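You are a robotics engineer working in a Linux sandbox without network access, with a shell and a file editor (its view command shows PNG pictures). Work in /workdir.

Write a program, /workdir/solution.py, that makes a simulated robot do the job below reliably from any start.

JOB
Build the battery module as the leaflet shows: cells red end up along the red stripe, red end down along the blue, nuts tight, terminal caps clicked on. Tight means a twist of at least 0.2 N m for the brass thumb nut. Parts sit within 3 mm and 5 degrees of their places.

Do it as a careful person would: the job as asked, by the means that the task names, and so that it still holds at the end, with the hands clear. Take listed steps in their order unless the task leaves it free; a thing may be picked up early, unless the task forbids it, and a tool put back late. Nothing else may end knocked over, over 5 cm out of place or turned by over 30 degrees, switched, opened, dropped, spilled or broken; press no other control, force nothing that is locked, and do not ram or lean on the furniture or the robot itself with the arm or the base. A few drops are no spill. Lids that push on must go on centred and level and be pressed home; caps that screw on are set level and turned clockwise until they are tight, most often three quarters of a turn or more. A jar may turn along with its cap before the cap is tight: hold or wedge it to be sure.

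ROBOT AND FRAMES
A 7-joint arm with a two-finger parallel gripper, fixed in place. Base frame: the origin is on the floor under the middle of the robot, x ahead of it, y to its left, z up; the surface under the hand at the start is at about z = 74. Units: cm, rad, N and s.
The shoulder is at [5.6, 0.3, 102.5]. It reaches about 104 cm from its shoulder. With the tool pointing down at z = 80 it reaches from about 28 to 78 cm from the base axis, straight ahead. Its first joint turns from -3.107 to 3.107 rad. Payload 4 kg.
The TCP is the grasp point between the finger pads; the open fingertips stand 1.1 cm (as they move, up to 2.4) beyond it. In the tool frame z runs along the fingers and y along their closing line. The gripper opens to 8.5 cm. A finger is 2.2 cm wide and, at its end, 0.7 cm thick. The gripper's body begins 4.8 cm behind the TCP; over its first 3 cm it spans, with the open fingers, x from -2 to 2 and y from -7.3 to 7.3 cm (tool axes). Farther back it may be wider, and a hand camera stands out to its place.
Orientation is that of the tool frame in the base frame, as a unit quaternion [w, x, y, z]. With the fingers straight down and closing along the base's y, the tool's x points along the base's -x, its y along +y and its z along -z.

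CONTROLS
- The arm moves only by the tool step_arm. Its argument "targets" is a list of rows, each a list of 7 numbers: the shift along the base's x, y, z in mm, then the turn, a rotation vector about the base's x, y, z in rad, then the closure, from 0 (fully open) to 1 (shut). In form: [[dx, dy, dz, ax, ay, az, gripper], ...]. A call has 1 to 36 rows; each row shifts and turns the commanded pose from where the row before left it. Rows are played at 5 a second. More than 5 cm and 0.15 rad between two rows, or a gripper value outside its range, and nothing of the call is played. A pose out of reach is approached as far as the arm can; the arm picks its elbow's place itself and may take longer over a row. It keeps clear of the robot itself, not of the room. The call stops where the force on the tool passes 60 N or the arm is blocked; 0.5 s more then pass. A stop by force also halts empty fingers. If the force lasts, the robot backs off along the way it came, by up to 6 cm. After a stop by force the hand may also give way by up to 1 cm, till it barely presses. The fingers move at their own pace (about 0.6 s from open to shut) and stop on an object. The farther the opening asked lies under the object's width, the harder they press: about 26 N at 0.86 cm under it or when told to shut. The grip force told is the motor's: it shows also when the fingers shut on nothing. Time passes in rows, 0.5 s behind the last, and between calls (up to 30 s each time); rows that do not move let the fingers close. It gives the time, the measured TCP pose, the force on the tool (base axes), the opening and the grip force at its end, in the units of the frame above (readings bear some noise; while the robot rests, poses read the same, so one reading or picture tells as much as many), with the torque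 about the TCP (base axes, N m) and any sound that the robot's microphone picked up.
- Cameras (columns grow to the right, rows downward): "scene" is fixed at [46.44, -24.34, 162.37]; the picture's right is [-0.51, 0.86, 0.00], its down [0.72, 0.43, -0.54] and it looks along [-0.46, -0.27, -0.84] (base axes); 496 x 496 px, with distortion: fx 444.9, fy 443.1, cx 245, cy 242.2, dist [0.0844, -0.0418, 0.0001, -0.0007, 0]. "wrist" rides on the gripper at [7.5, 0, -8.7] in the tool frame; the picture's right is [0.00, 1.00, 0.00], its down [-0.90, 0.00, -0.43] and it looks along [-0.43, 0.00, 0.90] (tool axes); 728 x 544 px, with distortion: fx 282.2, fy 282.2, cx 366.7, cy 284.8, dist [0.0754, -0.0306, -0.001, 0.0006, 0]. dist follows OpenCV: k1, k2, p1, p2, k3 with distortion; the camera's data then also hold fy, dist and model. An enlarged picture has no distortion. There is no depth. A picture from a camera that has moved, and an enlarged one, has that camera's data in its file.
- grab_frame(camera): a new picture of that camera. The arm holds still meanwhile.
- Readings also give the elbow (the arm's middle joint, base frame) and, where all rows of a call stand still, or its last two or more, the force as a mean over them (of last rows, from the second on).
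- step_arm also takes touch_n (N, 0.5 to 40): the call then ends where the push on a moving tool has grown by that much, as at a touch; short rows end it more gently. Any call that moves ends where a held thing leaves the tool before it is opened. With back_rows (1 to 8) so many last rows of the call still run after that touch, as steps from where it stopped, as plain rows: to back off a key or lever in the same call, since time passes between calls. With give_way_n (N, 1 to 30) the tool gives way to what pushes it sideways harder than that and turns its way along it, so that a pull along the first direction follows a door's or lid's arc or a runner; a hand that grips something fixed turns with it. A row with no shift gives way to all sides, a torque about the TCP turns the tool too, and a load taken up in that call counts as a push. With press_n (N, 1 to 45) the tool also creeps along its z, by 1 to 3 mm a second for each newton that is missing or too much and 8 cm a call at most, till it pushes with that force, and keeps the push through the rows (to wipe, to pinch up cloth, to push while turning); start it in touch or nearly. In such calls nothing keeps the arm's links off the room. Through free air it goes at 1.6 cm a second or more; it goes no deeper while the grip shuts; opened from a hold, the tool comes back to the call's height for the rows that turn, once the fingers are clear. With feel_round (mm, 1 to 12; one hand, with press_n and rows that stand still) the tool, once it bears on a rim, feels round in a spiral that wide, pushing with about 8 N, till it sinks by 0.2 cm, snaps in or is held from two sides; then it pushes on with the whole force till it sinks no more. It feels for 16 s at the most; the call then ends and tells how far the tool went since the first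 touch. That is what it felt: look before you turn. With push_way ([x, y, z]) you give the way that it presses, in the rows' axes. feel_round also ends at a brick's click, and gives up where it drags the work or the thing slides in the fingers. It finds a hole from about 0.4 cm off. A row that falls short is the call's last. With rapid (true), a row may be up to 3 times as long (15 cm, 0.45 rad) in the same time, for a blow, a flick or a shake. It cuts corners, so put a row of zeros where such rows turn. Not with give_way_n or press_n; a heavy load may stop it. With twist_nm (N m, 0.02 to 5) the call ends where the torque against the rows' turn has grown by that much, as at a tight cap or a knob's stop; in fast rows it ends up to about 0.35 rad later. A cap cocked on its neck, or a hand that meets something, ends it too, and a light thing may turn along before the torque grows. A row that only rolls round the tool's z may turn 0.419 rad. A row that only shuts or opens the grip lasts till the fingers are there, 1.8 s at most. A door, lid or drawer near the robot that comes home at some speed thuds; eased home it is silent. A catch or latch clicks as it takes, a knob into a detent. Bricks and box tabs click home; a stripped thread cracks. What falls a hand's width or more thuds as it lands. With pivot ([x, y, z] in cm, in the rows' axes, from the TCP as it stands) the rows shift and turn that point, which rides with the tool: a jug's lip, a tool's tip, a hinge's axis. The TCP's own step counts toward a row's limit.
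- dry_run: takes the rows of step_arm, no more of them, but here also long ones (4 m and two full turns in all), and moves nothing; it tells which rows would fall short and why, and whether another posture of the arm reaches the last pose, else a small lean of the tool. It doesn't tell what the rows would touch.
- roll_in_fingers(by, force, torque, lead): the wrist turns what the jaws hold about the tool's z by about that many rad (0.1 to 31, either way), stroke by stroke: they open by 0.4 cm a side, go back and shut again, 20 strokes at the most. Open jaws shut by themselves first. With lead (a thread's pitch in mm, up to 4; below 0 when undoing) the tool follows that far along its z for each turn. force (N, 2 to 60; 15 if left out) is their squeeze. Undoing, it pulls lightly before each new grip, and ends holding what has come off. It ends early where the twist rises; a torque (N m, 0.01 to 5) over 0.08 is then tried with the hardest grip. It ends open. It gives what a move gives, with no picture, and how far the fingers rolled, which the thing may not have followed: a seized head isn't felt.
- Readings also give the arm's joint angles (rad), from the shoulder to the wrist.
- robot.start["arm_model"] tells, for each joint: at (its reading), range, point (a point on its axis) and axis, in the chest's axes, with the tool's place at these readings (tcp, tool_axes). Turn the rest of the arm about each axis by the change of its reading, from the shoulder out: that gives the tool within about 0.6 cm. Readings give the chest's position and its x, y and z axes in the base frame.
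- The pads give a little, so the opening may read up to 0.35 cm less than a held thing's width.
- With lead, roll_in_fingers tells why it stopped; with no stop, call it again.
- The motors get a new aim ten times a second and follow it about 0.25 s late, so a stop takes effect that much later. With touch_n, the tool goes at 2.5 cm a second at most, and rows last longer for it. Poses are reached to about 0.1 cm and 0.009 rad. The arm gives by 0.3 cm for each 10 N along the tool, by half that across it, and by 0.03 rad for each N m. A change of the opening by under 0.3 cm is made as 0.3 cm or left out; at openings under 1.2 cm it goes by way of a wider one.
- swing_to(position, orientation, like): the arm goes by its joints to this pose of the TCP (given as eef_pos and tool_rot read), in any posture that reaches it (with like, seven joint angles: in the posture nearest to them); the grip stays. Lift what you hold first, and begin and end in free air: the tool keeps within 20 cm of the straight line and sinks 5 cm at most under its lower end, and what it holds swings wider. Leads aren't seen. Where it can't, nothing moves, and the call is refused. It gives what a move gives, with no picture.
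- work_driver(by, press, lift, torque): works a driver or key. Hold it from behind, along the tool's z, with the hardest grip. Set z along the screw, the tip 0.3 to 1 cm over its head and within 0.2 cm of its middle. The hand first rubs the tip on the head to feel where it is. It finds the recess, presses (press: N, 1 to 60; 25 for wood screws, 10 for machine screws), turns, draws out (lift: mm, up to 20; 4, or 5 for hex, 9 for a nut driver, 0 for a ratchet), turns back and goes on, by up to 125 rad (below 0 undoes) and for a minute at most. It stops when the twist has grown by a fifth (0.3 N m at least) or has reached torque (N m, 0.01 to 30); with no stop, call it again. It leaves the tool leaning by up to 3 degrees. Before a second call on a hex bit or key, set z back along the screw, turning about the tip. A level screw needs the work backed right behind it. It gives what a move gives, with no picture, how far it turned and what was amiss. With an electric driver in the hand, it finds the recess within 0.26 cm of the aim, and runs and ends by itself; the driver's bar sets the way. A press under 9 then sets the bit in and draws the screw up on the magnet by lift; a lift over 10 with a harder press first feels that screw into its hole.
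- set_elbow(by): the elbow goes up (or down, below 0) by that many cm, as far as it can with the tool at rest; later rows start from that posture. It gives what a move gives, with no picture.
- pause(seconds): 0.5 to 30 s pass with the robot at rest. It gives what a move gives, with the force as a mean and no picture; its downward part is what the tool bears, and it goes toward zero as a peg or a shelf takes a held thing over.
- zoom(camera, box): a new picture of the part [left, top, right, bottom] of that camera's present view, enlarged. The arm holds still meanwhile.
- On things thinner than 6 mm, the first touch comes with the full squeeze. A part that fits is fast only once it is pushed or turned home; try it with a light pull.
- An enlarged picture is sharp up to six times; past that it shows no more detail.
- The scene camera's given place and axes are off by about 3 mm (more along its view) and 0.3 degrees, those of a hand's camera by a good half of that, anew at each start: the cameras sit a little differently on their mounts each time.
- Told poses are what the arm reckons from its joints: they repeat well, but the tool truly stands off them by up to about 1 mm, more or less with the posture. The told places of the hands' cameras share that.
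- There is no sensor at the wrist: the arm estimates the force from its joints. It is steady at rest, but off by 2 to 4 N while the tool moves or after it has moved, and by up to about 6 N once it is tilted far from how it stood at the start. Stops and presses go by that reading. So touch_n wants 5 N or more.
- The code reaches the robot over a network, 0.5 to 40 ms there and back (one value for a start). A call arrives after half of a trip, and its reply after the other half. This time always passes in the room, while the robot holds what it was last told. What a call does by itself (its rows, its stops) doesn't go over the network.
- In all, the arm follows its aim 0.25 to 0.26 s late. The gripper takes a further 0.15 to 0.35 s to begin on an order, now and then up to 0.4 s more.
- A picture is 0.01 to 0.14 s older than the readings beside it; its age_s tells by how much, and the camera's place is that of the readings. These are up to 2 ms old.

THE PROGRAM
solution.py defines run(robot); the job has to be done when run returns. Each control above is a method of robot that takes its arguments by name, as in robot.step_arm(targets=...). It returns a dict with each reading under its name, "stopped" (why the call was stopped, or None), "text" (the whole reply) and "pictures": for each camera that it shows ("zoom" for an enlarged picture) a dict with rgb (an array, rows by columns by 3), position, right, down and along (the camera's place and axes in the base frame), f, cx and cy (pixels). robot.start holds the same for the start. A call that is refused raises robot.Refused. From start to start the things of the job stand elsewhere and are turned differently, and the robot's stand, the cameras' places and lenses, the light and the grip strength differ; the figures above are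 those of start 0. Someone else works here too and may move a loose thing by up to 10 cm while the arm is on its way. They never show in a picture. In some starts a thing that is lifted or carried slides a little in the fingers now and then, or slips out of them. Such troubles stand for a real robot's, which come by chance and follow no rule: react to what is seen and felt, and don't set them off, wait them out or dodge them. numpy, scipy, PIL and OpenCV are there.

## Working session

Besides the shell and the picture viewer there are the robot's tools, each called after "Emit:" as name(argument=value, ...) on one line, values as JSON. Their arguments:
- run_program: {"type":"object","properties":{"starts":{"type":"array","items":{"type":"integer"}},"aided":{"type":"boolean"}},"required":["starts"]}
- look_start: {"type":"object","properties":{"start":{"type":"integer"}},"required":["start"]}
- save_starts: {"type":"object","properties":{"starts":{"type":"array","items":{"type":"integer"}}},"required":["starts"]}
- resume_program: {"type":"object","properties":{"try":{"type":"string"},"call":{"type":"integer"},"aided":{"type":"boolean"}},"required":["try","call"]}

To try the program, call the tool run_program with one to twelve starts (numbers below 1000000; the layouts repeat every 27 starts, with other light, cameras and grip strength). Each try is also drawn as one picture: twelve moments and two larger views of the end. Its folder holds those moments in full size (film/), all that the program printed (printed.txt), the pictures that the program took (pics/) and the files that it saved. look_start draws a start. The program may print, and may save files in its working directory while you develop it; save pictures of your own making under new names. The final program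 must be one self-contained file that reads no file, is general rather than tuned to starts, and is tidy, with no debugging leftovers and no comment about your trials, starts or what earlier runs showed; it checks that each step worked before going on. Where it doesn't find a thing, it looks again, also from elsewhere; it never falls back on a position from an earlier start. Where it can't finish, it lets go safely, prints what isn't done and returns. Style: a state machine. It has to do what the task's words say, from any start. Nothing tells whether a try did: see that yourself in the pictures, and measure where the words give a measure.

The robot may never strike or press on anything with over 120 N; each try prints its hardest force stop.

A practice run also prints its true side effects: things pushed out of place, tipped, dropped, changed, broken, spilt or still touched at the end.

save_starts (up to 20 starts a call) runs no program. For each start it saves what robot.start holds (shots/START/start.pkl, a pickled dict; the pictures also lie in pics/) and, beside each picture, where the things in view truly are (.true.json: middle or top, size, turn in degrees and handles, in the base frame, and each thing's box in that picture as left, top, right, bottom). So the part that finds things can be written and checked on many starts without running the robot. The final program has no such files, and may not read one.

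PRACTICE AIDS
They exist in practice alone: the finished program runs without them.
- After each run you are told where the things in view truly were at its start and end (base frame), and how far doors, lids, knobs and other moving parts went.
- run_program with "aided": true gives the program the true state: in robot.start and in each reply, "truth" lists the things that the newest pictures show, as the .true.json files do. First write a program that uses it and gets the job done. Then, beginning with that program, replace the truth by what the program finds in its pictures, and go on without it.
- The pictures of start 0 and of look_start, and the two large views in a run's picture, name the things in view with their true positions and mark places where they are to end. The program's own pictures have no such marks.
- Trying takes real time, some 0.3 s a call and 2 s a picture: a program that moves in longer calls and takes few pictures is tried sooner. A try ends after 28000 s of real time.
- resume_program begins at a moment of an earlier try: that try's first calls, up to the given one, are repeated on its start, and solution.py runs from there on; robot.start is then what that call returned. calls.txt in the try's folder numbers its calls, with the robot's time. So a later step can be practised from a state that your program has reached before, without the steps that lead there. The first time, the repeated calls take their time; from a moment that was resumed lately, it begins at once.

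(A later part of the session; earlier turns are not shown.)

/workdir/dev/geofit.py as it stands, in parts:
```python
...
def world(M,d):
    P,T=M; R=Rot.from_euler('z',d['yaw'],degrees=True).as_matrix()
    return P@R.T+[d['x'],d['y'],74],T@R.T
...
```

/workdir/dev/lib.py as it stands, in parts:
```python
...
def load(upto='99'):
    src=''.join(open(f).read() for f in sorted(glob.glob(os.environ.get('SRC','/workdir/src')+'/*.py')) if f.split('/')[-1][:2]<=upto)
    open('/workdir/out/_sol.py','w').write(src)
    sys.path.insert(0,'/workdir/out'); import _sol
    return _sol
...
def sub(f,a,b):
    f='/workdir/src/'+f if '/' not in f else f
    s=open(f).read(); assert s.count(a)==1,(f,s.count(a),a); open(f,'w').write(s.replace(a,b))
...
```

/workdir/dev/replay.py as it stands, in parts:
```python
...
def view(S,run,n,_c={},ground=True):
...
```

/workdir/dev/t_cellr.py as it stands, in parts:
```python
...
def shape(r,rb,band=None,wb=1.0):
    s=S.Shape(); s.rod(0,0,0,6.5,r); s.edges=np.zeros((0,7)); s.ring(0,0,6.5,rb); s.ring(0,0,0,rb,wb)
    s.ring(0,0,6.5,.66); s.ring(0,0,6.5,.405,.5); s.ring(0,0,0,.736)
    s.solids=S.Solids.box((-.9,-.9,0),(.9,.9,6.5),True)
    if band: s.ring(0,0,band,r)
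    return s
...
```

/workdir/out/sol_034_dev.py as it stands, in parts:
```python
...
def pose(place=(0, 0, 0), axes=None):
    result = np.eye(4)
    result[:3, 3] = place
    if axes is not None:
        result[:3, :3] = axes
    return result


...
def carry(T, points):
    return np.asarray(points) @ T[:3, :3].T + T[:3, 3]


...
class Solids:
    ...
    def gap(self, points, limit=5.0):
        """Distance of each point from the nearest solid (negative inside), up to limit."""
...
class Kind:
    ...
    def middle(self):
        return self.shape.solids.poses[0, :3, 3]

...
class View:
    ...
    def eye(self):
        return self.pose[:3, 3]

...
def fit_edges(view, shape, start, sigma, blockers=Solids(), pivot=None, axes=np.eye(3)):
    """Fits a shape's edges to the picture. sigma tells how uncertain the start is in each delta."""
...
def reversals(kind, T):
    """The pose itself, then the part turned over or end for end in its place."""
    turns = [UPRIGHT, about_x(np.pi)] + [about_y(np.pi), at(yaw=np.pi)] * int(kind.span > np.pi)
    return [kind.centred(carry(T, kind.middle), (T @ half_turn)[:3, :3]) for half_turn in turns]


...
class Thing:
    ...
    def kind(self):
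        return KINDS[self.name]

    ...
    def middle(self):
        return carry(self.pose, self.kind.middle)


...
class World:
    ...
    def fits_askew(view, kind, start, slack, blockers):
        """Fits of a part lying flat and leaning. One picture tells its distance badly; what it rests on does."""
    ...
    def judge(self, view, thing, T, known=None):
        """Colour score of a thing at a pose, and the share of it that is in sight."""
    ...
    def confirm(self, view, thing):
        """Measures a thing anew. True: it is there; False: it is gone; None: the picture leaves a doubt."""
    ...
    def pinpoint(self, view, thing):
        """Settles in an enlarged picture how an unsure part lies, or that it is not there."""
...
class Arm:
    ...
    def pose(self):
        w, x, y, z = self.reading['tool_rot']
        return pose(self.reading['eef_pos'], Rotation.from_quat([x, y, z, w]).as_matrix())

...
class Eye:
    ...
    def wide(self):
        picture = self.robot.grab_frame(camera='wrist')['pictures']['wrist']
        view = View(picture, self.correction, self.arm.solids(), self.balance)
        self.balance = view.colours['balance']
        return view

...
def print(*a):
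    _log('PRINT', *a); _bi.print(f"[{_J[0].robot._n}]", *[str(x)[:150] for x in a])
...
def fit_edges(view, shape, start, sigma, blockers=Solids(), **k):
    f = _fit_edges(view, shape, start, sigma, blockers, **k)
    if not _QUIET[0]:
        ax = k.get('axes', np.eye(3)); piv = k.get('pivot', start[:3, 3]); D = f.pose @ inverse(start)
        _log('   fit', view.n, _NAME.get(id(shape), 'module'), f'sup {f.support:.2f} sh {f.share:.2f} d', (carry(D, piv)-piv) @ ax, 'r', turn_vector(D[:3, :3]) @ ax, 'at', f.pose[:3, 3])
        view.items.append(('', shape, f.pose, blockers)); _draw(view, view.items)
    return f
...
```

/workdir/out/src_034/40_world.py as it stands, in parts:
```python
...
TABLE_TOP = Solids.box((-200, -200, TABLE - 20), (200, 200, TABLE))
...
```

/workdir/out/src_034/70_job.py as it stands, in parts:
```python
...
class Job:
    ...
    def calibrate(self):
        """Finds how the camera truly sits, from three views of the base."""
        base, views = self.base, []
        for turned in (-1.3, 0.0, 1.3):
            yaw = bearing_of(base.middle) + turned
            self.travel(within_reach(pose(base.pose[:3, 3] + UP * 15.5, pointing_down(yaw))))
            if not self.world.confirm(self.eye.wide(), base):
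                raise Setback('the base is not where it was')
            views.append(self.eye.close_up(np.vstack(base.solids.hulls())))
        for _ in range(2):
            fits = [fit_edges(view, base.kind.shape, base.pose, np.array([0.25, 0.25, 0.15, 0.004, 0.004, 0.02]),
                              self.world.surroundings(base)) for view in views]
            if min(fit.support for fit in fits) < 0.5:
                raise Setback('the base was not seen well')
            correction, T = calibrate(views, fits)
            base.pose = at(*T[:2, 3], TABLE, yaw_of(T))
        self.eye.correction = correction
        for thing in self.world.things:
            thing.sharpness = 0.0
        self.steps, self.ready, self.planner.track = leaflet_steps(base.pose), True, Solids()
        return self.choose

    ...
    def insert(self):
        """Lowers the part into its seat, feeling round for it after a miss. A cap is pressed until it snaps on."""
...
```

```bash
cd /workdir && cat src/40_world.py
```

```text
# ---------------------------------------------------------------- what lies where

SHOULDER = np.array([6.0, 0.0, 102.5])
OWN_SPACE = 45.0            # radius round the shoulder in which nothing stands but the table
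TABLE_TOP = Solids.box((-200, -200, TABLE - 20), (200, 200, TABLE))
SEARCH_ORDER = (['leaflet'], ['base'], ['frame', 'clamp'], ['tray'], ['cell'], ['cooler', 'bar'], ['nut'],
                ['red cap'], ['rack'], ['black cap'])


def reach_of(point):
    return float(np.hypot(point[0] - SHOULDER[0], point[1] - SHOULDER[1]))


def bearing_of(point):
    return float(np.arctan2(point[1] - SHOULDER[1], point[0] - SHOULDER[0]))


def outward(point):
    return unit((point - SHOULDER) * (1, 1, 0))


def convincing(colour, fit):
    return colour > (0.45 if fit.plain else 0.65) and fit.support > 0.3 and colour + fit.support > 1.28


def levelled(kind, T):
    """The pose turned about the part's middle until it lies flat on its nearest side."""
    down = -T[2, :3]
    sides = kind.shape.faces if kind.span else [UP, -UP, unit(down * (1, 1, 0))]
    levelling = turn(shortest_turn(T[:3, :3] @ max(sides, key=down.dot), -UP))
    return kind.centred(carry(T, kind.middle), levelling @ T[:3, :3])


def reversals(kind, T):
    """The pose itself, then the part turned over or end for end in its place."""
    turns = [UPRIGHT, about_x(np.pi)] + [about_y(np.pi), at(yaw=np.pi)] * int(kind.span > np.pi)
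    return [kind.centred(carry(T, kind.middle), (T @ half_turn)[:3, :3]) for half_turn in turns]


def look_alikes(kind, T):
    """The poses in which a part's main body fills about the same room: a round one in any attitude that is level."""
    if kind.span:
        return reversals(kind, T)
    attitudes = [T, UPRIGHT, RED_END_DOWN] + [at(yaw=yaw) @ on_side(0) for yaw in np.arange(12) * np.pi / 6]
    return [kind.centred(carry(T, kind.middle), attitude[:3, :3]) for attitude in attitudes]


def oddness(kind, T):
    """Penalty on the match of a part that does not lie flat."""
    return 0.2 * (lean_between(T, levelled(kind, T)) > 0.08)


def rested(kind, T, eye, solids):
    """The pose moved along the line of sight until the part rests on the table or on a solid; or None."""
    skin = carry(T, kind.shape.skin)
    skin = np.vstack([skin[::len(skin) // 60 + 1], skin[np.argsort(skin[:, 2])[:8]]])
    shifts = np.outer(np.arange(-5, 5, 0.1), unit(carry(T, kind.middle) - eye))
    gaps, above = ((solids + TABLE_TOP).gap(skin + shifts[:, None] + UP * rise, 0.5) for rise in (0.0, 0.3))
    borne = ((gaps < 0.04) & (above > 0.04)).any(1)
    landings = shifts[1:][borne[1:] & ~borne[:-1] & (gaps[1:].min(1) > -0.35)]
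    return shifted(T, min(landings, key=np.linalg.norm)) if len(landings) else None


@dataclass(eq=False)
class Thing:
    name: str
    pose: np.ndarray
    warmths: tuple = ()         # how coppery it has looked in each picture
    merit: float = 0.0          # how well it matched when last seen
    sharpness: float = 0.0      # pixels per cm of the picture that it was last measured in
    showing: float = 0.0        # how well it matches in the newest picture
    askew: bool = False         # it is in none of its usual resting poses
    sure: bool = True           # its attitude is beyond doubt

    @property
    def kind(self):
        return KINDS[self.name]

    @property
    def solids(self):
        return self.kind.shape.solids.moved(self.pose)

    @property
    def skin(self):
        return carry(self.pose, self.kind.shape.skin)

    @property
    def middle(self):
        return carry(self.pose, self.kind.middle)


class Ground:
    """A map of the table's top, in squares of 1 cm. Walls and clutter lie outside of what it knows."""
    CORNER, SIZE = np.array([-80, -85]), np.array([175, 171])

    def __init__(self):
        xs, ys = map(np.arange, self.CORNER, self.CORNER + self.SIZE)
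        self.grid = lattice(xs, ys, TABLE).reshape(len(ys), len(xs), 3)
        self.bare = np.zeros(self.grid.shape[:2], bool)
        self.inland = self.beyond = None

    @staticmethod
    def depths(mask):
        return cv2.distanceTransform(mask.astype(np.uint8), cv2.DIST_L2, 5)

    def update(self, view, solids):
        pixels = view.project(self.grid)
        seen = view.lookup(view.clear & ~view.cover(solids, 0.8), pixels)
        seen &= np.linalg.norm(self.grid[..., :2] - view.eye[:2], axis=2) < 1.3 * (view.eye[2] - TABLE)
        self.bare[seen] = view.lookup(cv2.dilate(view.colours['table'], np.ones((3, 3))), pixels)[seen] > 0.4
        top = (self.bare | (solids.gap(self.grid, 3.0) < 3.0)).astype(np.uint8)
        top = cv2.morphologyEx(top, cv2.MORPH_CLOSE, np.ones((11, 11), np.uint8)) > 0
        self.inland = self.depths(top)
        self.beyond = self.depths(~top & (np.linalg.norm(self.grid[..., :2] - SHOULDER[:2], axis=2) > OWN_SPACE))

    def values(self, image, points):
        x, y = np.clip(np.rint(np.reshape(points, (-1, 3))[:, :2] - self.CORNER), 0, self.SIZE - 1).astype(int).T
        return image[y, x]

    def margin(self, points):
        """How far the points are from the edge of the known table top."""
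        return self.values(self.inland, points)

    def overhang(self, points):
        """How far the points stand out over what is not known to be free."""
        return float(self.values(self.beyond, points).max())

    def bare_spots(self, vacated):
        """Places on the table, and the radius of bare table round each; the vacated solids count as gone."""
        room = self.depths(self.bare | (vacated.gap(self.grid, 3.0) < 2.0))
        return self.grid[room > 2], room[room > 2]


class World:
    """The things on the table, kept up to date from pictures."""

    def __init__(self):
        self.ground = Ground()
        self.things = []            # all that is on the table, the base included
        self.mounted = []           # parts of the module, with poses in the base's frame
        self.held = None
        self.astray = {}            # kinds that are sought in every attitude, each with poses to try first
        self.mirages = []           # places at which a close look has not borne out a stray part

    def all(self, name):
        return [thing for thing in self.things if thing.name == name]

    def one(self, name):
        return next(iter(self.all(name)), None)

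    def expected(self, name):
        """How many things of a kind should be on the table."""
        return KINDS[name].count - sum(thing.name == name for thing in self.mounted + [self.held] if thing)

    def missing(self, name):
        return max(0, self.expected(name) - len(self.all(name)))

    def unsure(self):
        return [thing for thing in self.things if not thing.sure]

    def lose(self, name, hints=()):
        """From now on, a part of this kind may lie anywhere and in any attitude."""
        self.astray[name], self.mirages = list(itertools.product(hints, (0.4, 1.5))), []

    def drop(self, things):
        self.things = [thing for thing in self.things if thing not in things]

    def shape_of(self, thing):
        """The thing's shape; that of the base includes what is mounted on it."""
        if thing.name != 'base' or not self.mounted:
            return thing.kind.shape
        shape = Shape()
        shape.include(thing.kind.shape, np.eye(4))
        for part in self.mounted:
            shape.include(part.kind.shape, part.pose)
        return shape

    def pieces(self):
        """All things and mounted parts, each where it is in the room."""
        parts = [Thing(part.name, base.pose @ part.pose) for base in self.all('base') for part in self.mounted]
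        return self.things + parts + ([self.held] if self.held else [])

    def solids(self, but=()):
        return sum((piece.solids for piece in self.pieces() if piece not in but), Solids())

    def surroundings(self, thing):
        """The solids of all that is not the thing, or mounted on it."""
        others = self.things + [self.held] if thing.name == 'base' else self.pieces()
        return sum((other.solids for other in others if other and other is not thing), Solids())

    # ---- one thing

    def measure(self, view, thing, slack, blockers, either_way=True):
        """Fits a thing near its pose. It rests on the table, unless it is askew or on the rack."""
        starts = [thing.pose] + ([thing.pose @ at(yaw=np.pi)] if thing.name == 'bar' and either_way else [])
        if thing.askew:
            fits = [fit for start in starts for fit in self.fits_askew(view, thing.kind, start, slack, blockers)]
            return max(fits, key=lambda fit: fit.support - oddness(thing.kind, fit.pose), default=Fit(thing.pose, 0, 1))
        spin = min(0.1, 0.4 * slack / thing.kind.radius ** 0.5) if thing.kind.span else 0
        if thing.name in ('frame', 'clamp'):
            sigma = [slack, slack, slack, 0.25 * slack, 0.15 * slack, spin]
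        else:
            sigma = [slack, slack, 0, 0, 0, 0.2 * slack if abs(thing.pose[2, 2]) < 0.5 else spin]
        fits = [fit_edges(view, self.shape_of(thing), start, np.array(sigma), blockers) for start in starts]
        return max(fits, key=lambda fit: fit.support)

    @staticmethod
    def fits_askew(view, kind, start, slack, blockers):
        """Fits of a part lying flat and leaning. One picture tells its distance badly; what it rests on does."""
        spin = 0.5 * min(slack, 0.5) / kind.shape.solids.halves.max() ** 0.5
        free = fit_edges(view, kind.shape, start, np.array([0.5 * slack, 0.5 * slack, 1.4 * slack, spin, spin, spin]),
                         blockers, axes=view.axes_toward(start[:3, 3]))
        if free.support < 0.3:
            yield free
            return
        for T, lean in ((levelled(kind, start), 0.01), (levelled(kind, free.pose), 0.01), (free.pose, spin / 2)):
            T = rested(kind, T, view.eye, blockers)
            if T is not None:
                yield fit_edges(view, kind.shape, T, np.array([0.15, 0.15, 0.03, lean, lean, spin]), blockers)

    def note_warmth(self, view, bar, T):
        points = carry(T, bar.kind.shape.patches[0][1])
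        pixels = view.project(points)
        seen = view.lookup(view.clear, pixels) & ~self.solids(but=[bar]).crossed(points, view.eye, 0.3)
        if seen.sum() > 8:
            bar.warmths += (float(np.percentile(view.lookup(view.colours['warmth'], pixels)[seen], 70)),)

    def telling(self, view, thing):
        """Mask of the pixels in which no other known thing has the colour of this one."""
        others = [piece for piece in self.pieces() if piece is not thing]
        patches = [(carry(other.pose, points), colour in HUES[thing.name]) for other in others
                   for colour, points, beside in other.kind.shape.patches if not beside and 'not ' not in colour]
        alike = np.zeros(view.clear.shape, np.uint8)
        margin = lattice((-0.6, 0.6), (-0.6, 0.6), (-0.8, 0.1))
        for points, matches in sorted(patches, key=lambda patch: round(patch[0][:, 2].mean(), 1)):
            view.fill(alike, (points[:, None] + margin * matches).reshape(-1, 3), matches)
        twins = sum((other.solids for other in others if other.name in (thing.name, 'leaflet')), Solids())
        return view.clear & (alike == 0) & ~view.cover(twins, 0.1)

    def judge(self, view, thing, T, known=None):
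        """Colour score of a thing at a pose, and the share of it that is in sight."""
        others = self.solids(but=[thing])
        if known is None:
            known = self.telling(view, thing) if thing.askew else view.clear & ~view.cover(others, 0.1)
        hue = HUES[thing.name][0] if thing.askew else None
        (score,), (share,) = colour_score(view, thing.kind.shape, T, known, hue, others)
        return score, share

    def confirm(self, view, thing):
        """Measures a thing anew. True: it is there; False: it is gone; None: the picture leaves a doubt."""
        score, share = self.judge(view, thing, thing.pose)
        thing.showing = 0.0
        if share < 0.35:
            return None
        fit = self.measure(view, thing, 0.35, self.surroundings(thing), either_way=not thing.askew)
        fitted, _ = self.judge(view, thing, fit.pose)
        sharpness = view.sharpness(thing.middle) * fit.share
        if convincing(fitted, fit):
            if thing.name == 'bar':
                self.note_warmth(view, thing, fit.pose)
            thing.showing = fitted + fit.support + 0.4 * share
            thing.merit = max(thing.merit, thing.showing)
            moved = distance(fit.pose[:3, 3], thing.pose[:3, 3]) > 0.4 and fitted > score + 0.05
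            if moved or sharpness > 0.7 * thing.sharpness:
                thing.pose, thing.sharpness = fit.pose, sharpness
            return True if fit.support > {'cell': 0.3, 'base': 0.6}.get(thing.name, 0.72) else None
        colour, telling = max(score, fitted), sharpness > min(10.0, 0.7 * thing.sharpness)
        gone = colour < 0.3 or (telling and fit.support < 0.7 and (colour < 0.5 or fit.support < 0.25))
        return False if share > 0.5 and gone else None

    def plausible(self, thing):
        if thing.name == 'leaflet':
            return reach_of(thing.pose[:3, 3]) > 65 and thing.pose[:3, 1] @ outward(thing.pose[:3, 3]) > 0.8
        if thing.name in self.astray:
            off_table = reach_of(thing.middle) > 90 or (thing.askew and self.ground.margin(thing.skin).min() < 1)
            if off_table or sum(distance(thing.middle, place) < 1.5 for place in self.mirages) > 1:
                return False
        twins = [other for other in self.pieces() if other.name == thing.name]
        return not thing.askew or all(distance(thing.middle, twin.middle) > 1.3 for twin in twins)

    def accept(self, view, thing, fit, known=None):
        """Rates a newly fitted thing. Tells whether it matches well enough."""
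        thing.pose = fit.pose
        if fit.support < 0.3 or not self.plausible(thing):
            return False
        score, share = self.judge(view, thing, fit.pose, known)
        thing.merit = score + fit.support + 0.4 * share - thing.askew * (0.1 + oddness(thing.kind, fit.pose))
        thing.sharpness, thing.showing = view.sharpness(thing.middle) * fit.share, fit.support
        if thing.name == 'bar':
            self.note_warmth(view, thing, fit.pose)
        return convincing(score, fit) and share > (0.25 if thing.name in ('leaflet', 'rack') else 0.45)

    # ---- the whole picture

    @staticmethod
    def table_region(view):
        """Mask of the table top within the arm's working range."""
        table = ((view.colours['table'] > 0.6) & view.clear).astype(np.uint8)
        table = cv2.morphologyEx(table, cv2.MORPH_OPEN, np.ones((9, 9), np.uint8))
        region = np.zeros_like(table)
        if table.any():
            cv2.fillConvexPoly(region, cv2.convexHull(cv2.findNonZero(table)), 1)
        v, u = np.nonzero(region)
        region[v, u] = np.linalg.norm(view.on_plane(np.c_[u, v], TABLE)[:, :2] - SHOULDER[:2], axis=1) < 104
        return (region > 0) & view.clear

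    def seek(self, view, name, region):
        """Things in their usual resting poses that match where the picture shows something unknown."""
        kind, tray, solids = KINDS[name], self.one('tray'), self.solids()
        known = view.clear & ~view.cover(solids, 0.1)
        starts = [start for rest in kind.rests
                  for start in proposals(view, kind, rest, region & known, known, 2 * self.missing(name) + 1)]
        if name == 'cell' and tray:
            holes = [tray.pose @ at(x, y, 0.4) for x, y in TRAY_HOLES]
            starts = [start for start in starts if tray.solids.gap(carry(start, UP * 3.25) - UP * 2) > 0]
            starts += [hole @ rest for hole in holes for rest in (UPRIGHT, RED_END_DOWN)
                       if all(distance(cell.middle[:2], hole[:2, 3]) > 1.5 for cell in self.all('cell'))]
        things = [Thing(name, start, sure=name not in self.astray) for start in starts]
        return [thing for thing in things
                if self.accept(view, thing, self.measure(view, thing, 0.8 if name == 'frame' else 0.25, solids), known)]

    def seek_strays(self, view, name, region, hints, close=False):
        """Parts of a kind that match in any attitude, also on top of other things. A hint is a pose and its slack."""
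        solids, known = self.solids(), self.telling(view, Thing(name, np.eye(4)))
        starts = stray_proposals(view, KINDS[name], HUES[name][0], solids, region, known, 24 if close else 6, close)
        found = []
        for start, slack in [*itertools.product(starts, [0.5]), *hints]:
            thing = Thing(name, start, askew=True, sure=False)
            thing.pose = self.measure(view, thing, slack, solids).pose
            fit = self.measure(view, thing, 0.3, solids, either_way=False)
            if self.accept(view, thing, fit, known):
                if fit.plain or colour_score(view, thing.kind.shape, thing.pose, known)[1] > 0.3:
                    found.append(thing)
        return found

    @staticmethod
    def same_place(view, a, b):
        if a.name == b.name == 'cell' and not (a.askew or b.askew):
            return distance(a.middle, b.middle) < 1.6
        covers = view.cover(a.solids), view.cover(b.solids)
        return (covers[0] & covers[1]).sum() > 0.4 * min(covers[0].sum(), covers[1].sum())

    def admit(self, view, old, new):
        """Takes in the best matches, as far as there are such parts and each has a place of its own."""
        kept = []
        for thing in sorted(old + new, key=lambda thing: -thing.merit):
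            rivals = [other for other in kept if thing in new or other in new]
            if self.missing(thing.name) and not any(self.same_place(view, thing, other) for other in rivals):
                kept.append(thing)
                self.things.append(thing)

    def update(self, view):
        """Checks what is known against a picture and takes in what is new.

        Things that the picture leaves in doubt compete with what is found in it.
        """
        doubted = []
        for thing in list(self.things):
            there = self.confirm(view, thing)
            if there is False:
                self.things.remove(thing)
            elif there is None and not (thing.askew and thing.sure):
                doubted.append(thing)
        region = self.table_region(view)
        for names in SEARCH_ORDER:
            old = [thing for thing in doubted if thing.name in names]
            self.drop(old)
            new = [thing for name in filter(self.expected, names) for thing in self.seek(view, name, region)]
            for thing in old:
                near = [other for other in new
                        if other.name == thing.name and distance(other.middle, thing.middle) < 14]
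                thing.merit -= 0.3 if any(other.merit > thing.showing + 0.1 for other in near) else 0.01
                for other in near:
                    if distance(other.middle, thing.middle) < 1.5 and other.pose[:3, 2] @ thing.pose[:3, 2] > 0.9:
                        other.warmths, other.sure = other.warmths + thing.warmths, thing.sure
            old += [thing for thing in self.things if thing.name in names]
            self.drop(old)
            self.admit(view, old, new)
        self.ground.update(view, self.solids())
        for name, hints in list(self.astray.items()):
            old = [thing for thing in self.all(name) if not thing.sure]
            if old or self.missing(name):
                self.drop(old)
                self.admit(view, old, self.seek_strays(view, name, region, hints))
            elif not any(thing.askew for thing in self.all(name)):
                del self.astray[name]

    def right_way_round(self, view, thing):
        """Turns a part over or end for end, where more of its edges are found and fewer are not."""
        solids = self.solids(but=[thing])
        fits = [(fit, turned) for turned, T in enumerate(reversals(thing.kind, thing.pose))
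                for fit in [fit_edges(view, thing.kind.shape, T, np.zeros(6), solids),
                            *self.fits_askew(view, thing.kind, T, 0.3, solids)]]
        par = 0.72 * max(fit.support for fit, _ in fits)
        evidence = [(fit.support - par) * fit.weight * self.judge(view, thing, fit.pose)[0] for fit, _ in fits]
        fit, turned = fits[np.argmax(evidence)]
        if turned:
            thing.pose, thing.askew = fit.pose, True
            thing.pose = self.measure(view, thing, 0.3, solids, either_way=False).pose

    def pinpoint(self, view, thing):
        """Settles in an enlarged picture how an unsure part lies, or that it is not there."""
        self.things.remove(thing)
        lying = [rested(thing.kind, T, view.eye, self.solids()) for T in look_alikes(thing.kind, thing.pose)]
        hints = [(T, 0.4) for T in [thing.pose] + lying if T is not None] + self.astray.get(thing.name, [])
        found = self.seek(view, thing.name, view.clear) + self.seek_strays(view, thing.name, view.clear, hints, True)
        best = max(found, key=lambda other: other.merit, default=None)
        if not best or best.showing < 0.45:
            self.mirages.append(thing.middle)
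            return
        if best.name == 'cooler':       # it is the same either way up
            best.pose = max(reversals(best.kind, best.pose), key=lambda T: T[:3, 2] @ (2 * UP - outward(best.middle)))
        elif best.name != 'cell':
            self.right_way_round(view, best)
        best.sure, best.warmths = True, best.warmths + thing.warmths
        self.things.append(best)
```

```bash
cd /workdir && python - <<'E'
import sys; sys.path.insert(0,'dev')
from lib import sub
sub('src/70_job.py', "if not self.world.confirm(self.eye.wide(), base):", "if self.world.confirm(self.eye.wide(), base) is False:")
E
cat dev/lib.py; cat dev/t_pins.py; grep -n "def dragging" -A45 src/60_plan.py
```

```text
import glob,sys,types,pickle,time,os
import numpy as np, cv2
def load(upto='99'):
    src=''.join(open(f).read() for f in sorted(glob.glob(os.environ.get('SRC','/workdir/src')+'/*.py')) if f.split('/')[-1][:2]<=upto)
    open('/workdir/out/_sol.py','w').write(src)
    sys.path.insert(0,'/workdir/out'); import _sol
    return _sol
def overlay(S,view,items,scale=1):
    im=np.ascontiguousarray(view.rgb.astype(np.uint8))
    im[~view.clear]=(im[~view.clear]*0.5+(60,0,60)).astype(np.uint8)
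    if scale!=1: im=cv2.resize(im,None,fx=scale,fy=scale,interpolation=cv2.INTER_CUBIC)
    for label,shape,T in items:
        e,_=S.edges_in_sight(view,shape,T,S.Solids())
        uv=(view.project(S.carry(T,e[:,:3]))+.5)*scale-.5
        for u,v in uv: cv2.circle(im,(int(round(u*16)),int(round(v*16))),9,(255,0,255),-1,cv2.LINE_AA,4)
        if len(uv) and label: cv2.putText(im,label,(int(uv[:,0].min()),int(uv[:,1].min())-2),0,0.35,(255,255,0),1,cv2.LINE_AA)
    return im
def hand(S,l):
    T=S.pose(l['p'],l['R']); return S.hand_in_sight(l['w']).moved(T)
def sub(f,a,b):
    f='/workdir/src/'+f if '/' not in f else f
    s=open(f).read(); assert s.count(a)==1,(f,s.count(a),a); open(f,'w').write(s.replace(a,b))
def between(f,a,b,new):
    f='/workdir/src/'+f if '/' not in f else f
    s=open(f).read(); assert s.count(a)==1,(f,s.count(a),a); i=s.index(a); j=s.index(b,i+1) if b else len(s)
    open(f,'w').write(s[:i]+new+s[j:])
def trace(S):
    W=S.World; m=W.measure
    def measure(self,view,thing,slack,bl,**k):
        f=m(self,view,thing,slack,bl,**k)
        if thing.name in TR:
            sc,sh=self.judge(view,thing,f.pose)
            print('    ',thing.name,'known' if thing in self.things else 'new',np.round(f.pose[:3,3],1),'up%.1f yaw%.0f'%(f.pose[2,2],np.degrees(S.yaw_of(f.pose))),'col %.2f share %.2f sup %.2f'%(sc,sh,f.support))
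        return f
    W.measure=measure
import os
TR=os.environ.get('TR','').split(',')
"""t_pins.py OUT run:n:name ... : pinpoint again on logged close-ups (parallel)"""
import sys; sys.path.insert(0,'/workdir/dev')
from lib import *; import replay as R
from multiprocessing import Pool
S=load()
def one(a):
    r,n,name=a.split(':'); name=name.replace('_',' '); run='/workdir/runs/'+(r if '_' in r else '019_start'+r)
    v,w,s=R.view(S,run,int(n)); th=[t for t in w.things if t.name==name and not t.sure][0]; t0=time.process_time(); old=list(w.things); w.pinpoint(v,th)
    new=[t for t in w.things if t not in old]
    txt=f'{a} {time.process_time()-t0:.0f}s '+(' '.join(f'{t.middle.round(1)} z{t.pose[:3,2].round(2)} x{t.pose[:3,0].round(2)} askew {t.askew} m {t.merit:.2f} sup {t.showing:.2f}' for t in new) or 'MIRAGE')
    im=overlay(S,v,[('',t.kind.shape,t.pose) for t in new]); 
    c=v.project(new[0].middle if new else th.middle); h=int(np.clip(1.5*v.focal*max(th.kind.radius if name!='cell' else 3.3,1.3)/S.distance(v.eye,th.middle),110,min(v.height,v.width)//2)); x,y=int(np.clip(c[0],h,v.width-h)),int(np.clip(c[1],h,v.height-h))
    im=cv2.resize(im[y-h:y+h,x-h:x+h],(290,290),interpolation=cv2.INTER_AREA); cv2.putText(im,a,(3,13),0,.45,(255,255,0),1,cv2.LINE_AA)
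    return txt,im
o=Pool(2).map(one,sys.argv[1:],1); ims=[x[1] for x in o]
for t,_ in o: print(t)
while len(ims)%5: ims.append(ims[0]*0)
cv2.imwrite('/workdir/out/m.png',np.vstack([np.hstack(ims[i:i+5]) for i in range(0,len(ims),5)])[...,::-1])
384:    def dragging(self, thing):
385-        """A tool pose that sets the shut fingertips on top of a part, and a shift toward free room; or None."""
386-        others, skin = self.world.solids(but=[thing]), thing.skin
387-        body, tops = skin[skin[:, 2] > skin[:, 2].min() + 0.25], skin[skin[:, 2] > skin[:, 2].max() - 0.15]
388-        central = skin[np.linalg.norm(skin[:, :2] - thing.middle[:2], axis=1) < 1.5]
389-        tops = [*tops[np.argsort(np.linalg.norm(tops - thing.middle, axis=1))][:24:4],
390-                np.append(thing.middle[:2], central[:, 2].max())]
391-        ways = []
392-        for way in circle(0, 0, 0, 3.5, 16):
393-            gaps = others.gap(body + np.outer((0, 0.15, 0.3, 0.6, 1), way)[:, None], 3.0)
394-            if gaps.min() > min(gaps[0].min(), 0.0) - 0.15 and self.world.ground.margin(thing.middle + way)[0] > 4:
395-                ways.append((0.3 * max(0.0, reach_of(thing.middle + way) - 64) - gaps[-1].mean(), way))
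396-        ways, options = sorted(ways, key=lambda way: way[0])[:4], []
397-        for top, yaw, tilt in itertools.product(tops, YAWS, (0.2, 0.5, 0.8, 1.0, -0.2, -0.5)):
398-            axes = pointing_down(yaw, tilt)
399-            tool = pose(top - axes @ (-1.1 * np.sign(tilt), 0, tip_depth(0)), axes)
400-            cost = self.effort(tool, 4) + abs(tilt) + 0.1 * distance(top, thing.middle)
401-            options += [(cost + penalty, tool, way) for penalty, way in ways if np.isfinite(cost)]
402-        for _, tool, way in sorted(options, key=lambda option: option[0]):
403-            shifts = (0.1 * way - 0.2 * UP, 0.5 * way, way, -2 * tool[:3, 2], -4.5 * tool[:3, 2])
404-            if all(hand_room(shifted(tool, shift), 0.0, others) > 0.05 for shift in shifts):
405-                return tool, way
406-        return None
407-
408-    def site_ok(self, T):
409-        """Whether all steps can be done on a base that stands there."""
410-        posts = carry(T, [(POST_X, 0, 0), (-POST_X, 0, 0)])
411-        sockets = carry(T, [(x, y, 0) for x, y in SOCKETS])
412-        if not all(27 < reach_of(post) < 69.6 for post in posts) or not all(27 < reach_of(s) < 68.4 for s in sockets):
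413-            return False
414-        swept = np.vstack([circle(*post[:2], TABLE + 19.5, 10.7, 24) for post in posts])
415-        return all(leaflet.solids.gap(swept).min() > 1.0 for leaflet in self.world.all('leaflet'))
416-
417-    def new_site(self, base):
418-        """Grip and goal for sliding the base to where it can be worked on, and the parts in its way; or None.
419-
420-        It is too heavy to be lifted at arm's length.
421-        """
422-        world, away = self.world, outward(base.middle)
423-        stands = sum((thing.solids for thing in world.things if thing.name in ('tray', 'rack')), Solids())
424-        loose = [thing for thing in world.things if thing.name in HANDLES and stands.gap(thing.skin).min() > 0.5]
425-        fixed, rim = world.solids(but=[base] + loose), border(19.6, 10.0, (0.15, 1.2), 0.6)[0]
426-        moves = sorted(itertools.product(np.arange(-12, 30), np.arange(-30, 31), np.arange(-10, 11) * 0.15),
427-                       key=lambda move: np.hypot(move[0], move[1]) + 9 * abs(move[2]))
428-        goals = (shifted(base.pose @ at(yaw=spin), aside * np.cross(UP, away) - inward * away)
429-                 for inward, aside, spin in moves)
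```

```bash
cd /workdir && timeout 300 python dev/t_pins.py 034_start419:261:frame; sed -n 1,140p src/60_plan.py
```

```text
034_start419:261:frame 13s [40.1 16.  76.7] z[ 0.12 -0.24 -0.96] x[-0.38  0.89 -0.26] askew True m 2.36 sup 0.93


# ---------------------------------------------------------------- grips

@dataclass(frozen=True)
class Hold:
    """How an upright part is taken."""
    centre: tuple           # the point of the part that comes between the pads
    lowest: float           # how far down the fingertips may go, from the part's underside
    width: float
    is_round: bool
    lift: float = 3.5       # how far it has to rise straight up


HOLDS = {
    'base': Hold((0, 0, 2.6), 1.5, 6.2, False, 0.5),
    'cooler': Hold((0, 0, 1.6), 0.6, 1.6, False),
    'cell': Hold((0, 0, 5.8), 4.95, 1.8, True, 7.2),
    'frame': Hold((0, 0, 2.2), 1.25, 1.7, True),
    'bar': Hold((2.6, 0, 1.1), 0.5, 1.2, True),
    'clamp': Hold((0, 0, 0.45), 0.1, 5.4, False),
    'nut': Hold((0, 0, 0.9), 0.25, 2.6, True),
    'red cap': Hold((0, 0, 0.9), 0.25, 1.5, True),
    'black cap': Hold((0, 0, 0.9), 0.25, 1.5, True),
}


@dataclass(frozen=True)
class Handle:
    """Two opposite sides of a part that the pads can take, however it lies."""
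    low: tuple              # corners of the area of contact, drawn midway between the two sides
    high: tuple
    width: float
    across: tuple = ()      # the closing direction; without one, any at right angles to the part's z
    floor: float = -99.0    # height on the part that the fingertips have to stay above
    fall: float = 0.0       # how far they may stand beyond the side on which the part is to be set down

    def points(self, pitch):
        counts = np.maximum(np.ceil(np.subtract(self.high, self.low) / pitch), 1)
        return self.low + lattice(*((np.arange(n) + 0.5) / n for n in counts)) * np.subtract(self.high, self.low)

    def closings(self, down):
        """The closing directions that are about level when gravity points this way."""
        angles = np.arctan2(down[1], down[0]) + YAWS
        round_about = np.c_[np.cos(angles), np.sin(angles), 0 * angles]
        ways = np.outer((1, -1), self.across) if self.across else round_about
        return ways[np.abs(ways @ down) < 0.65]


HANDLES = {
    'cooler': (Handle((-4.8, 0, 0.1), (4.8, 0, 2.5), 1.6, (0, 1, 0)),
               Handle((-4.8, -0.6, 1.3), (4.8, 0.6, 1.3), 2.6, (0, 0, 1))),
    'cell': (Handle((0, 0, 0), (0, 0, CELL_LENGTH), 1.8),
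             Handle((-0.3, -0.3, 3.25), (0.3, 0.3, 3.25), CELL_LENGTH, (0, 0, 1))),
    'frame': (Handle((0, 0, 1.1), (0, 0, 3.1), 1.7, floor=1.0), Handle((-8, 0, 0), (8, 0, 0.9), 6.0, (0, 1, 0))),
    'bar': (Handle((2.6, 0, 0.4), (2.6, 0, 1.5), 1.2, floor=0.35),
            Handle((-5, 0, 0), (5, 0, 0.3), 1.55, (0, 1, 0), fall=0.4)),
    'clamp': (Handle((-8, 0, 0), (8, 0, 0.8), 5.4, (0, 1, 0)),),
    'nut': (Handle((0, 0, 0.5), (0, 0, 1.3), 2.6, fall=0.3),
            Handle((-0.6, -0.6, 0.7), (0.6, 0.6, 0.7), 1.4, (0, 0, 1))),
    **dict.fromkeys(('red cap', 'black cap'), (Handle((0, 0, 0), (0, 0, 1.35), 1.5, fall=0.4),
                                               Handle((-0.4, -0.4, 0.75), (0.4, 0.4, 0.75), 1.5, (0, 0, 1), fall=0.2))),
}
YAWS = np.arange(24) * np.pi / 12
TILTS = np.radians([0, 18, -18, 35, -35, 45, -45, 55, -55])
ROUND_SIDE = None
WRIST_SKIN = (palm_solids() + wrist_solids()).skin(1.6)
WRIST_CORNERS = np.vstack((palm_solids() + wrist_solids()).hulls())


@dataclass
class Grip:
    tool: np.ndarray        # where the tool goes to take the part
    in_hand: np.ndarray     # the part's pose in the tool's frame once it is held
    centre: np.ndarray      # the point between the pads, in the part's frame
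    side: np.ndarray        # the part's direction that is to point down when it is let go
    width: float
    lift: float
    cost: float
    spare: float = 0.0      # how much wider than that the part is before the fingers turn it straight
    opening: float = 0.0
    way: np.ndarray = field(default_factory=UP.copy)    # the hand comes from this direction and leaves in it


@functools.lru_cache(maxsize=None)
def hand_skin(opening):
    return finger_solids(opening).skin(0.45), np.vstack([knuckle_solids(opening).skin(1.1), WRIST_SKIN])


def upright_grips(thing, tilts=(0, 0.1, -0.1, 0.2, -0.2, 0.33, -0.33, 0.47, 0.6)):
    """Grips from above on a standing part, leaning more or less."""
    hold = HOLDS[thing.name]
    flip = RED_END_DOWN if thing.name == 'cell' and thing.pose[2, 2] < 0 else UPRIGHT
    centre, room_below = np.array(hold.centre, float), max(0.0, thing.pose[2, 3] - TABLE)

    def tool(yaw, tilt, roll):
        axes = pointing_down(yaw, tilt, roll)
        lower_finger = max(0.0, (hold.width / 2 + 0.3) * abs(np.sin(roll)) - room_below)
        tip_height = hold.lowest + 1.1 * abs(np.sin(tilt)) + lower_finger
        beyond = (centre[2] - tip_height) / -axes[2, 2]
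        return flip @ pose(centre + axes[:, 2] * (beyond - tip_depth(hold.width)), axes)

    rolls = [0] if hold.is_round else [roll for roll in np.arange(-3, 4) / 10 if abs(roll) * hold.width < 0.7]
    return [Grip(thing.pose @ tool(yaw, tilt, roll), inverse(tool(yaw, tilt, 0)), carry(flip, centre), -flip[:3, 2],
                 hold.width, hold.lift, 4 * abs(tilt) + 0.3 * (tilt < 0) + 12 * abs(roll))
            for tilt in tilts for roll in rolls for yaw in (YAWS if hold.is_round else (0, np.pi))]


def attitudes(name, upright=True):
    """Groups of the sides with which a part can be set down: first the right one, then one new grip from it, then two.

    A flat part that lies upside down is leant on its end, to fall the right way.
    """
    if name == 'cooler':
        return [-UP], [(1, 0, 0), (-1, 0, 0)], [(0, 1, 0), (0, -1, 0), UP]
    if KINDS[name].span:
        return [-UP], [(0.966, 0, -0.259), (-0.966, 0, -0.259)], [UP]
    return ([-UP], [ROUND_SIDE], [UP])[::1 if upright else -1]


def facing(sides, direction):
    """Of these sides of a part, the one that lies nearest to a direction."""
    return max((unit(direction * (1, 1, 0) if side is ROUND_SIDE else side) for side in sides), key=direction.dot)


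def fingertip_places(handle, axes, floors):
    """Places for the fingertips on a handle, drawn back behind each floor (a normal and a distance along it)."""
    tips = handle.points(1.4)
    offsets = lattice((-0.6, 0, 0.6), 0, (0.4, 1.0)) if len(tips) < 3 else [UP]
    tips = (tips[:, None] + offsets @ axes.T).reshape(-1, 3)
    for normal, limit in floors * 6:
        corner = np.abs(normal @ axes[:, :2]) @ (1.1, handle.width / 2 + 0.5)
        back = normal - (normal @ axes[:, 1]) * axes[:, 1]
        tips -= np.outer(np.maximum(tips @ normal + corner + 0.16 - limit, 0), back / max(back @ back, 0.1))
    return tips


def pinches(thing, sides):
    """Grips on a part in any attitude with which it can be set down on one of these sides."""
    shape, down, grips = thing.kind.shape, -thing.pose[2, :3], []
```

```bash
cd /workdir && cp out/m.png out/m_before.png && python - <<'E'
import sys; sys.path.insert(0,'dev')
from lib import *
import replay as R
S=load()
v,w,s=R.view(S,'/workdir/runs/034_start419',261)
th=[t for t in w.things if t.name=='frame' and not t.sure][0]
W=S.World; old=W.right_way_round
def rw(self,view,thing):
    solids=self.solids(but=[thing])
    print('start',thing.middle.round(1),thing.pose[:3,2].round(2))
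    fits = [(fit, turned) for turned, T in enumerate(S.reversals(thing.kind, thing.pose))
                for fit in [S.fit_edges(view, thing.kind.shape, T, np.zeros(6), solids),
                            *self.fits_askew(view, thing.kind, T, 0.3, solids)]]
    par = 0.72 * max(fit.support for fit, _ in fits)
    for fit,t in fits:
        print(t, fit.pose[:3,2].round(2), 'sup %.2f w %.0f col %.2f ev %.1f gap %.2f'%(fit.support,fit.weight,self.judge(view,thing,fit.pose)[0],(fit.support - par) * fit.weight * self.judge(view, thing, fit.pose)[0],(solids+S.TABLE_TOP).gap(S.carry(fit.pose,thing.kind.shape.skin)).min()))
    old(self,view,thing)
W.right_way_round=rw
w.pinpoint(v,th)
E
```

```text
start [40.1 16.  74.5] [-0.  0.  1.]
0 [-0.  0.  1.] sup 0.93 w 477 col 1.03 ev 106.2 gap 0.07
0 [-0. -0.  1.] sup 0.93 w 477 col 1.03 ev 107.2 gap 0.05
0 [-0. -0.  1.] sup 0.93 w 477 col 1.03 ev 107.0 gap 0.05
0 [-0. -0.  1.] sup 0.93 w 477 col 1.03 ev 107.3 gap 0.05
1 [ 0. -0. -1.] sup 0.99 w 379 col 1.03 ev 108.1 gap -2.11
1 [ 0.12 -0.24 -0.96] sup 0.37 w 379 col 0.93 ev -119.9 gap -0.11
1 [ 0.12 -0.24 -0.96] sup 0.37 w 379 col 0.93 ev -119.9 gap -0.11
1 [ 0.01 -0.01 -1.  ] sup 0.28 w 379 col 0.91 ev -147.8 gap -0.07
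```

View /workdir/out/m.png

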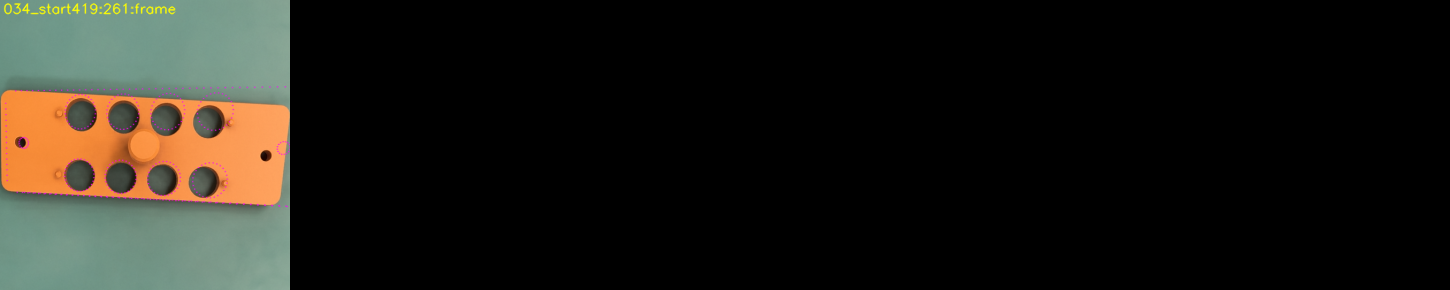

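```bash
cd /workdir && python - <<'E'
import sys; sys.path.insert(0,'dev')
from lib import sub
sub('src/40_world.py', """                            *self.fits_askew(view, thing.kind, T, 0.3, solids)]]
        par""", """                            *self.fits_askew(view, thing.kind, T, 0.3, solids)]
                if not turned or (solids + TABLE_TOP).gap(carry(fit.pose, thing.kind.shape.skin)).min() > -0.8]
        par""")
E
ls runs | tr '\n' ' ' | head -c 3000; echo; grep -l "examine" runs/03[34]*/log.txt | head -30
```

```text
002_start0 004_start12 005_start12 006_start12 007_start12 007_start39 008_start0 008_start10 008_start2 008_start3 008_start7 008_start9 009_start0 009_start7 009_start9 010_start0 010_start7 010_start9 011_start3 011_start7 011_start9 012_start0 012_start10 012_start2 012_start3 012_start7 012_start9 013_start1 013_start11 013_start12 013_start13 013_start27 013_start29 013_start30 013_start34 013_start4 013_start5 013_start6 013_start8 017_start12 017_start13 017_start29 017_start34 018_start13 019_start13 019_start34 019_start54 019_start55 019_start56 019_start57 019_start58 019_start59 019_start60 019_start62 019_start63 019_start64 020_start59 021_start59 022_start59 023_start81 023_start82 023_start83 023_start84 023_start85 023_start86 023_start87 023_start88 023_start89 023_start91 023_start92 023_start93 024_start89 025_start89 026_start89 027_start14 027_start15 027_start16 027_start17 027_start18 027_start19 027_start20 027_start21 027_start22 027_start23 027_start24 027_start25 033_start318 033_start319 033_start322 033_start329 033_start330 033_start360 033_start373 033_start386 033_start391 033_start394 033_start397 033_start402 034_start419 034_start420 034_start421 034_start422 034_start423 034_start424 034_start425 034_start426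 034_start427 034_start428 034_start429 034_start430 
runs/033_start318/log.txt
runs/033_start330/log.txt
runs/033_start373/log.txt
runs/033_start394/log.txt
runs/034_start419/log.txt
runs/034_start420/log.txt
runs/034_start422/log.txt
runs/034_start423/log.txt
runs/034_start424/log.txt
runs/034_start425/log.txt
runs/034_start426/log.txt
runs/034_start427/log.txt
runs/034_start428/log.txt
runs/034_start429/log.txt
runs/034_start430/log.txt
```

```bash
cd /workdir && cat dev/replay.py dev/ll.sh; grep -n -i "examine\|pinpoint" runs/034_start419/log.txt | head -20 | cut -c1-200
```

```text
import pickle,json,glob,numpy as np
from PIL import Image
def states(run):
    f=open(f'{run}/state.pkl','rb'); out={}
    while True:
        try: s=pickle.load(f)
        except EOFError: return out
        out[s['n']]=s
def pics(run):
    """call number (as in the log) -> picture file stem"""
    st=sorted(states(run)); fs=sorted((f for f in glob.glob(f'{run}/pics/*.json') if not f.split('/')[-1].startswith('000')),key=lambda f:int(f.split('/')[-1].split('_')[0]))
    fs=fs[-len(st):] if len(fs)>=len(st) else fs
    return {n:f[:-5] for n,f in zip(st,fs)}
def view(S,run,n,_c={},ground=True):
    if run not in _c: _c[run]=(states(run),pics(run))
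    st,ps=_c[run]; s=st[n]; p=json.load(open(ps[n]+'.json')); p['rgb']=np.array(Image.open(ps[n]+'.png').convert('RGB'))
    v=S.View(p,s['corr'],S.hand_in_sight(s['w']).moved(s['tool']),s.get('balance'))
    w=S.World(); w.astray={k:[h if isinstance(h,tuple) else (h,.4) for h in v] for k,v in s.get('astray',{}).items()}; w.things=[S.Thing(a,T,wa if isinstance(wa,tuple) else (wa,),m,sh,0,*f) for (a,T,m,wa,sh),f in zip(s['things'],s.get('flags',[(False,True)]*99))]; w.mounted=[S.Thing(a,T) for a,T in s['mounted']]
    if ground:
        key=(run,'g')
        if key not in _c:
            g=S.Ground()
            for m in sorted(st)[:8]:
                vv,ww,_=view(S,run,m,ground=False)
                if vv.focal<400: g.update(vv,ww.solids())
            _c[key]=g
        import copy; w.ground=copy.deepcopy(_c[key])
        prev=[m for m in st if m<n][-1:]
        for m in prev:
            vv,ww,_=view(S,run,m,ground=False)
            if vv.focal<400: w.ground.update(vv,sum((t.solids for t in ww.things if t.sure),S.Solids()))
    if s['held']: w.held=S.Thing(s['held'],s['tool']@s['in_hand'])
    return v,w,s
def job(S,snap):
    s=pickle.load(open(snap,'rb')); j=S.Job.__new__(S.Job); j.world=w=S.World(); j.arm=type('A',(),dict(pose=S.pose(axes=S.pointing_down(0)))); j.planner=S.Planner(w,j.arm)
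    for t in s['things']+s['mounted']:
        if 'warmth' in t: t['warmths']=(t.pop('warmth'),)
    w.things=[S.Thing(**t) for t in s['things']]; w.mounted=[S.Thing(**t) for t in s['mounted']]; w.astray=s.get('astray',{})
    j.ready=True; j.steps=[x for x in S.leaflet_steps(w.one('base').pose) if x.label in s['left']]
    g=w.ground; un=lambda k: np.unpackbits(s[k])[:g.bare.size].reshape(g.bare.shape)>0
    if 'top' in s:
        g.bare=un('bare'); top=un('top'); g.inland=g.depths(top); g.beyond=g.depths(~top&(np.linalg.norm(g.grid[...,:2]-S.SHOULDER[:2],axis=2)>S.OWN_SPACE))
    else:
        run=snap.rsplit('/',1)[0]
        for n in sorted(states(run))[:3]: g.update(view(S,run,n)[0],w.solids())
    return j
#!/bin/bash
# compact log: ll.sh RUN FROM TO
awk -v a=${2:-0} -v b=${3:-99999} '{n=substr($1,2)+0} n>=a && n<=b' /workdir/runs/$1/log.txt | sed -E 's/stopped in row ([0-9]+): the force on the tool changed by as much.*/TOUCH \1/; s/ +/ /g; s/\[ /[/g; s/ \]/]/g; s/\{.touch_n.: ([0-9]+)\}/T\1/; s/ gone \[\] new \[\] missing \{\}//' | cut -c1-${W:-190}
442:[240 421s] STATE examine upper frame
445:[243 429s]    pinpoint 243 9.4s frame ['[64.77 -5.09 83.44] askew True z[0.09 0.14 0.99] x[ 0.15  0.98 -0.15] merit 2.12 sup 0.80']
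475:[258 473s] STATE examine upper frame
478:[261 480s]    pinpoint 261 7.4s frame ['[40.12 15.95 76.69] askew True z[ 0.12 -0.24 -0.96] x[-0.38  0.89 -0.26] merit 2.36 sup 0.93']
499:[270 507s] STATE examine upper frame
502:[273 515s]    pinpoint 273 7.9s frame ['[40.04 15.99 74.46] askew False z[-0.  0.  1.] x[-0.39  0.92 -0.  ] merit 2.38 sup 0.95']
561:[302 579s] STATE examine copper bus bar
564:[305 585s]    pinpoint 305 6.9s bar ['[ 64.09 -15.82  75.16] askew True z[ 0.11 -0.97 -0.2 ] x[-0.99 -0.11  0.  ] merit 1.90 sup 0.64']
586:[317 619s] STATE examine copper bus bar
589:[320 624s]    pinpoint 320 9.7s bar ['[ 64.14 -15.9   74.8 ] askew True z[ 0.1  -0.98 -0.15] x[-0.99 -0.1  -0.  ] merit 2.07 sup 0.75']
622:[338 669s] STATE examine copper bus bar
625:[341 675s]    pinpoint 341 9.1s bar ['[ 42.8  -28.5   74.95] askew True z[-0.75 -0.55 -0.37] x[-0.6   0.8   0.02] merit 1.84 sup 0.80']
643:[349 702s] STATE examine copper bus bar
646:[352 713s]    pinpoint 352 10.1s bar ['[ 42.61 -28.61  74.89] askew True z[-0.77 -0.57 -0.28] x[-0.6   0.8   0.03] merit 2.20 sup 0.88']
664:[360 745s] STATE examine copper bus bar
667:[363 755s]    pinpoint 363 9.3s bar ['[ 42.49 -28.72  74.77] askew True z[-0.79 -0.59 -0.15] x[-0.59  0.8  -0.01] merit 2.13 sup 0.83']
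686:[372 785s] STATE examine copper bus bar
689:[375 793s]    pinpoint 375 8.4s bar ['[ 41.14 -29.89  74.85] askew True z[-0.74 -0.6  -0.3 ] x[-0.63  0.77  0.03] merit 2.18 sup 0.86']
704:[384 822s] STATE examine copper bus bar
707:[387 831s]    pinpoint 387 9.8s bar ['[ 41.83 -29.9   74.15] askew False z[-0. -0.  1.] x[-0.65  0.76 -0.  ] merit 2.33 sup 0.91']
```

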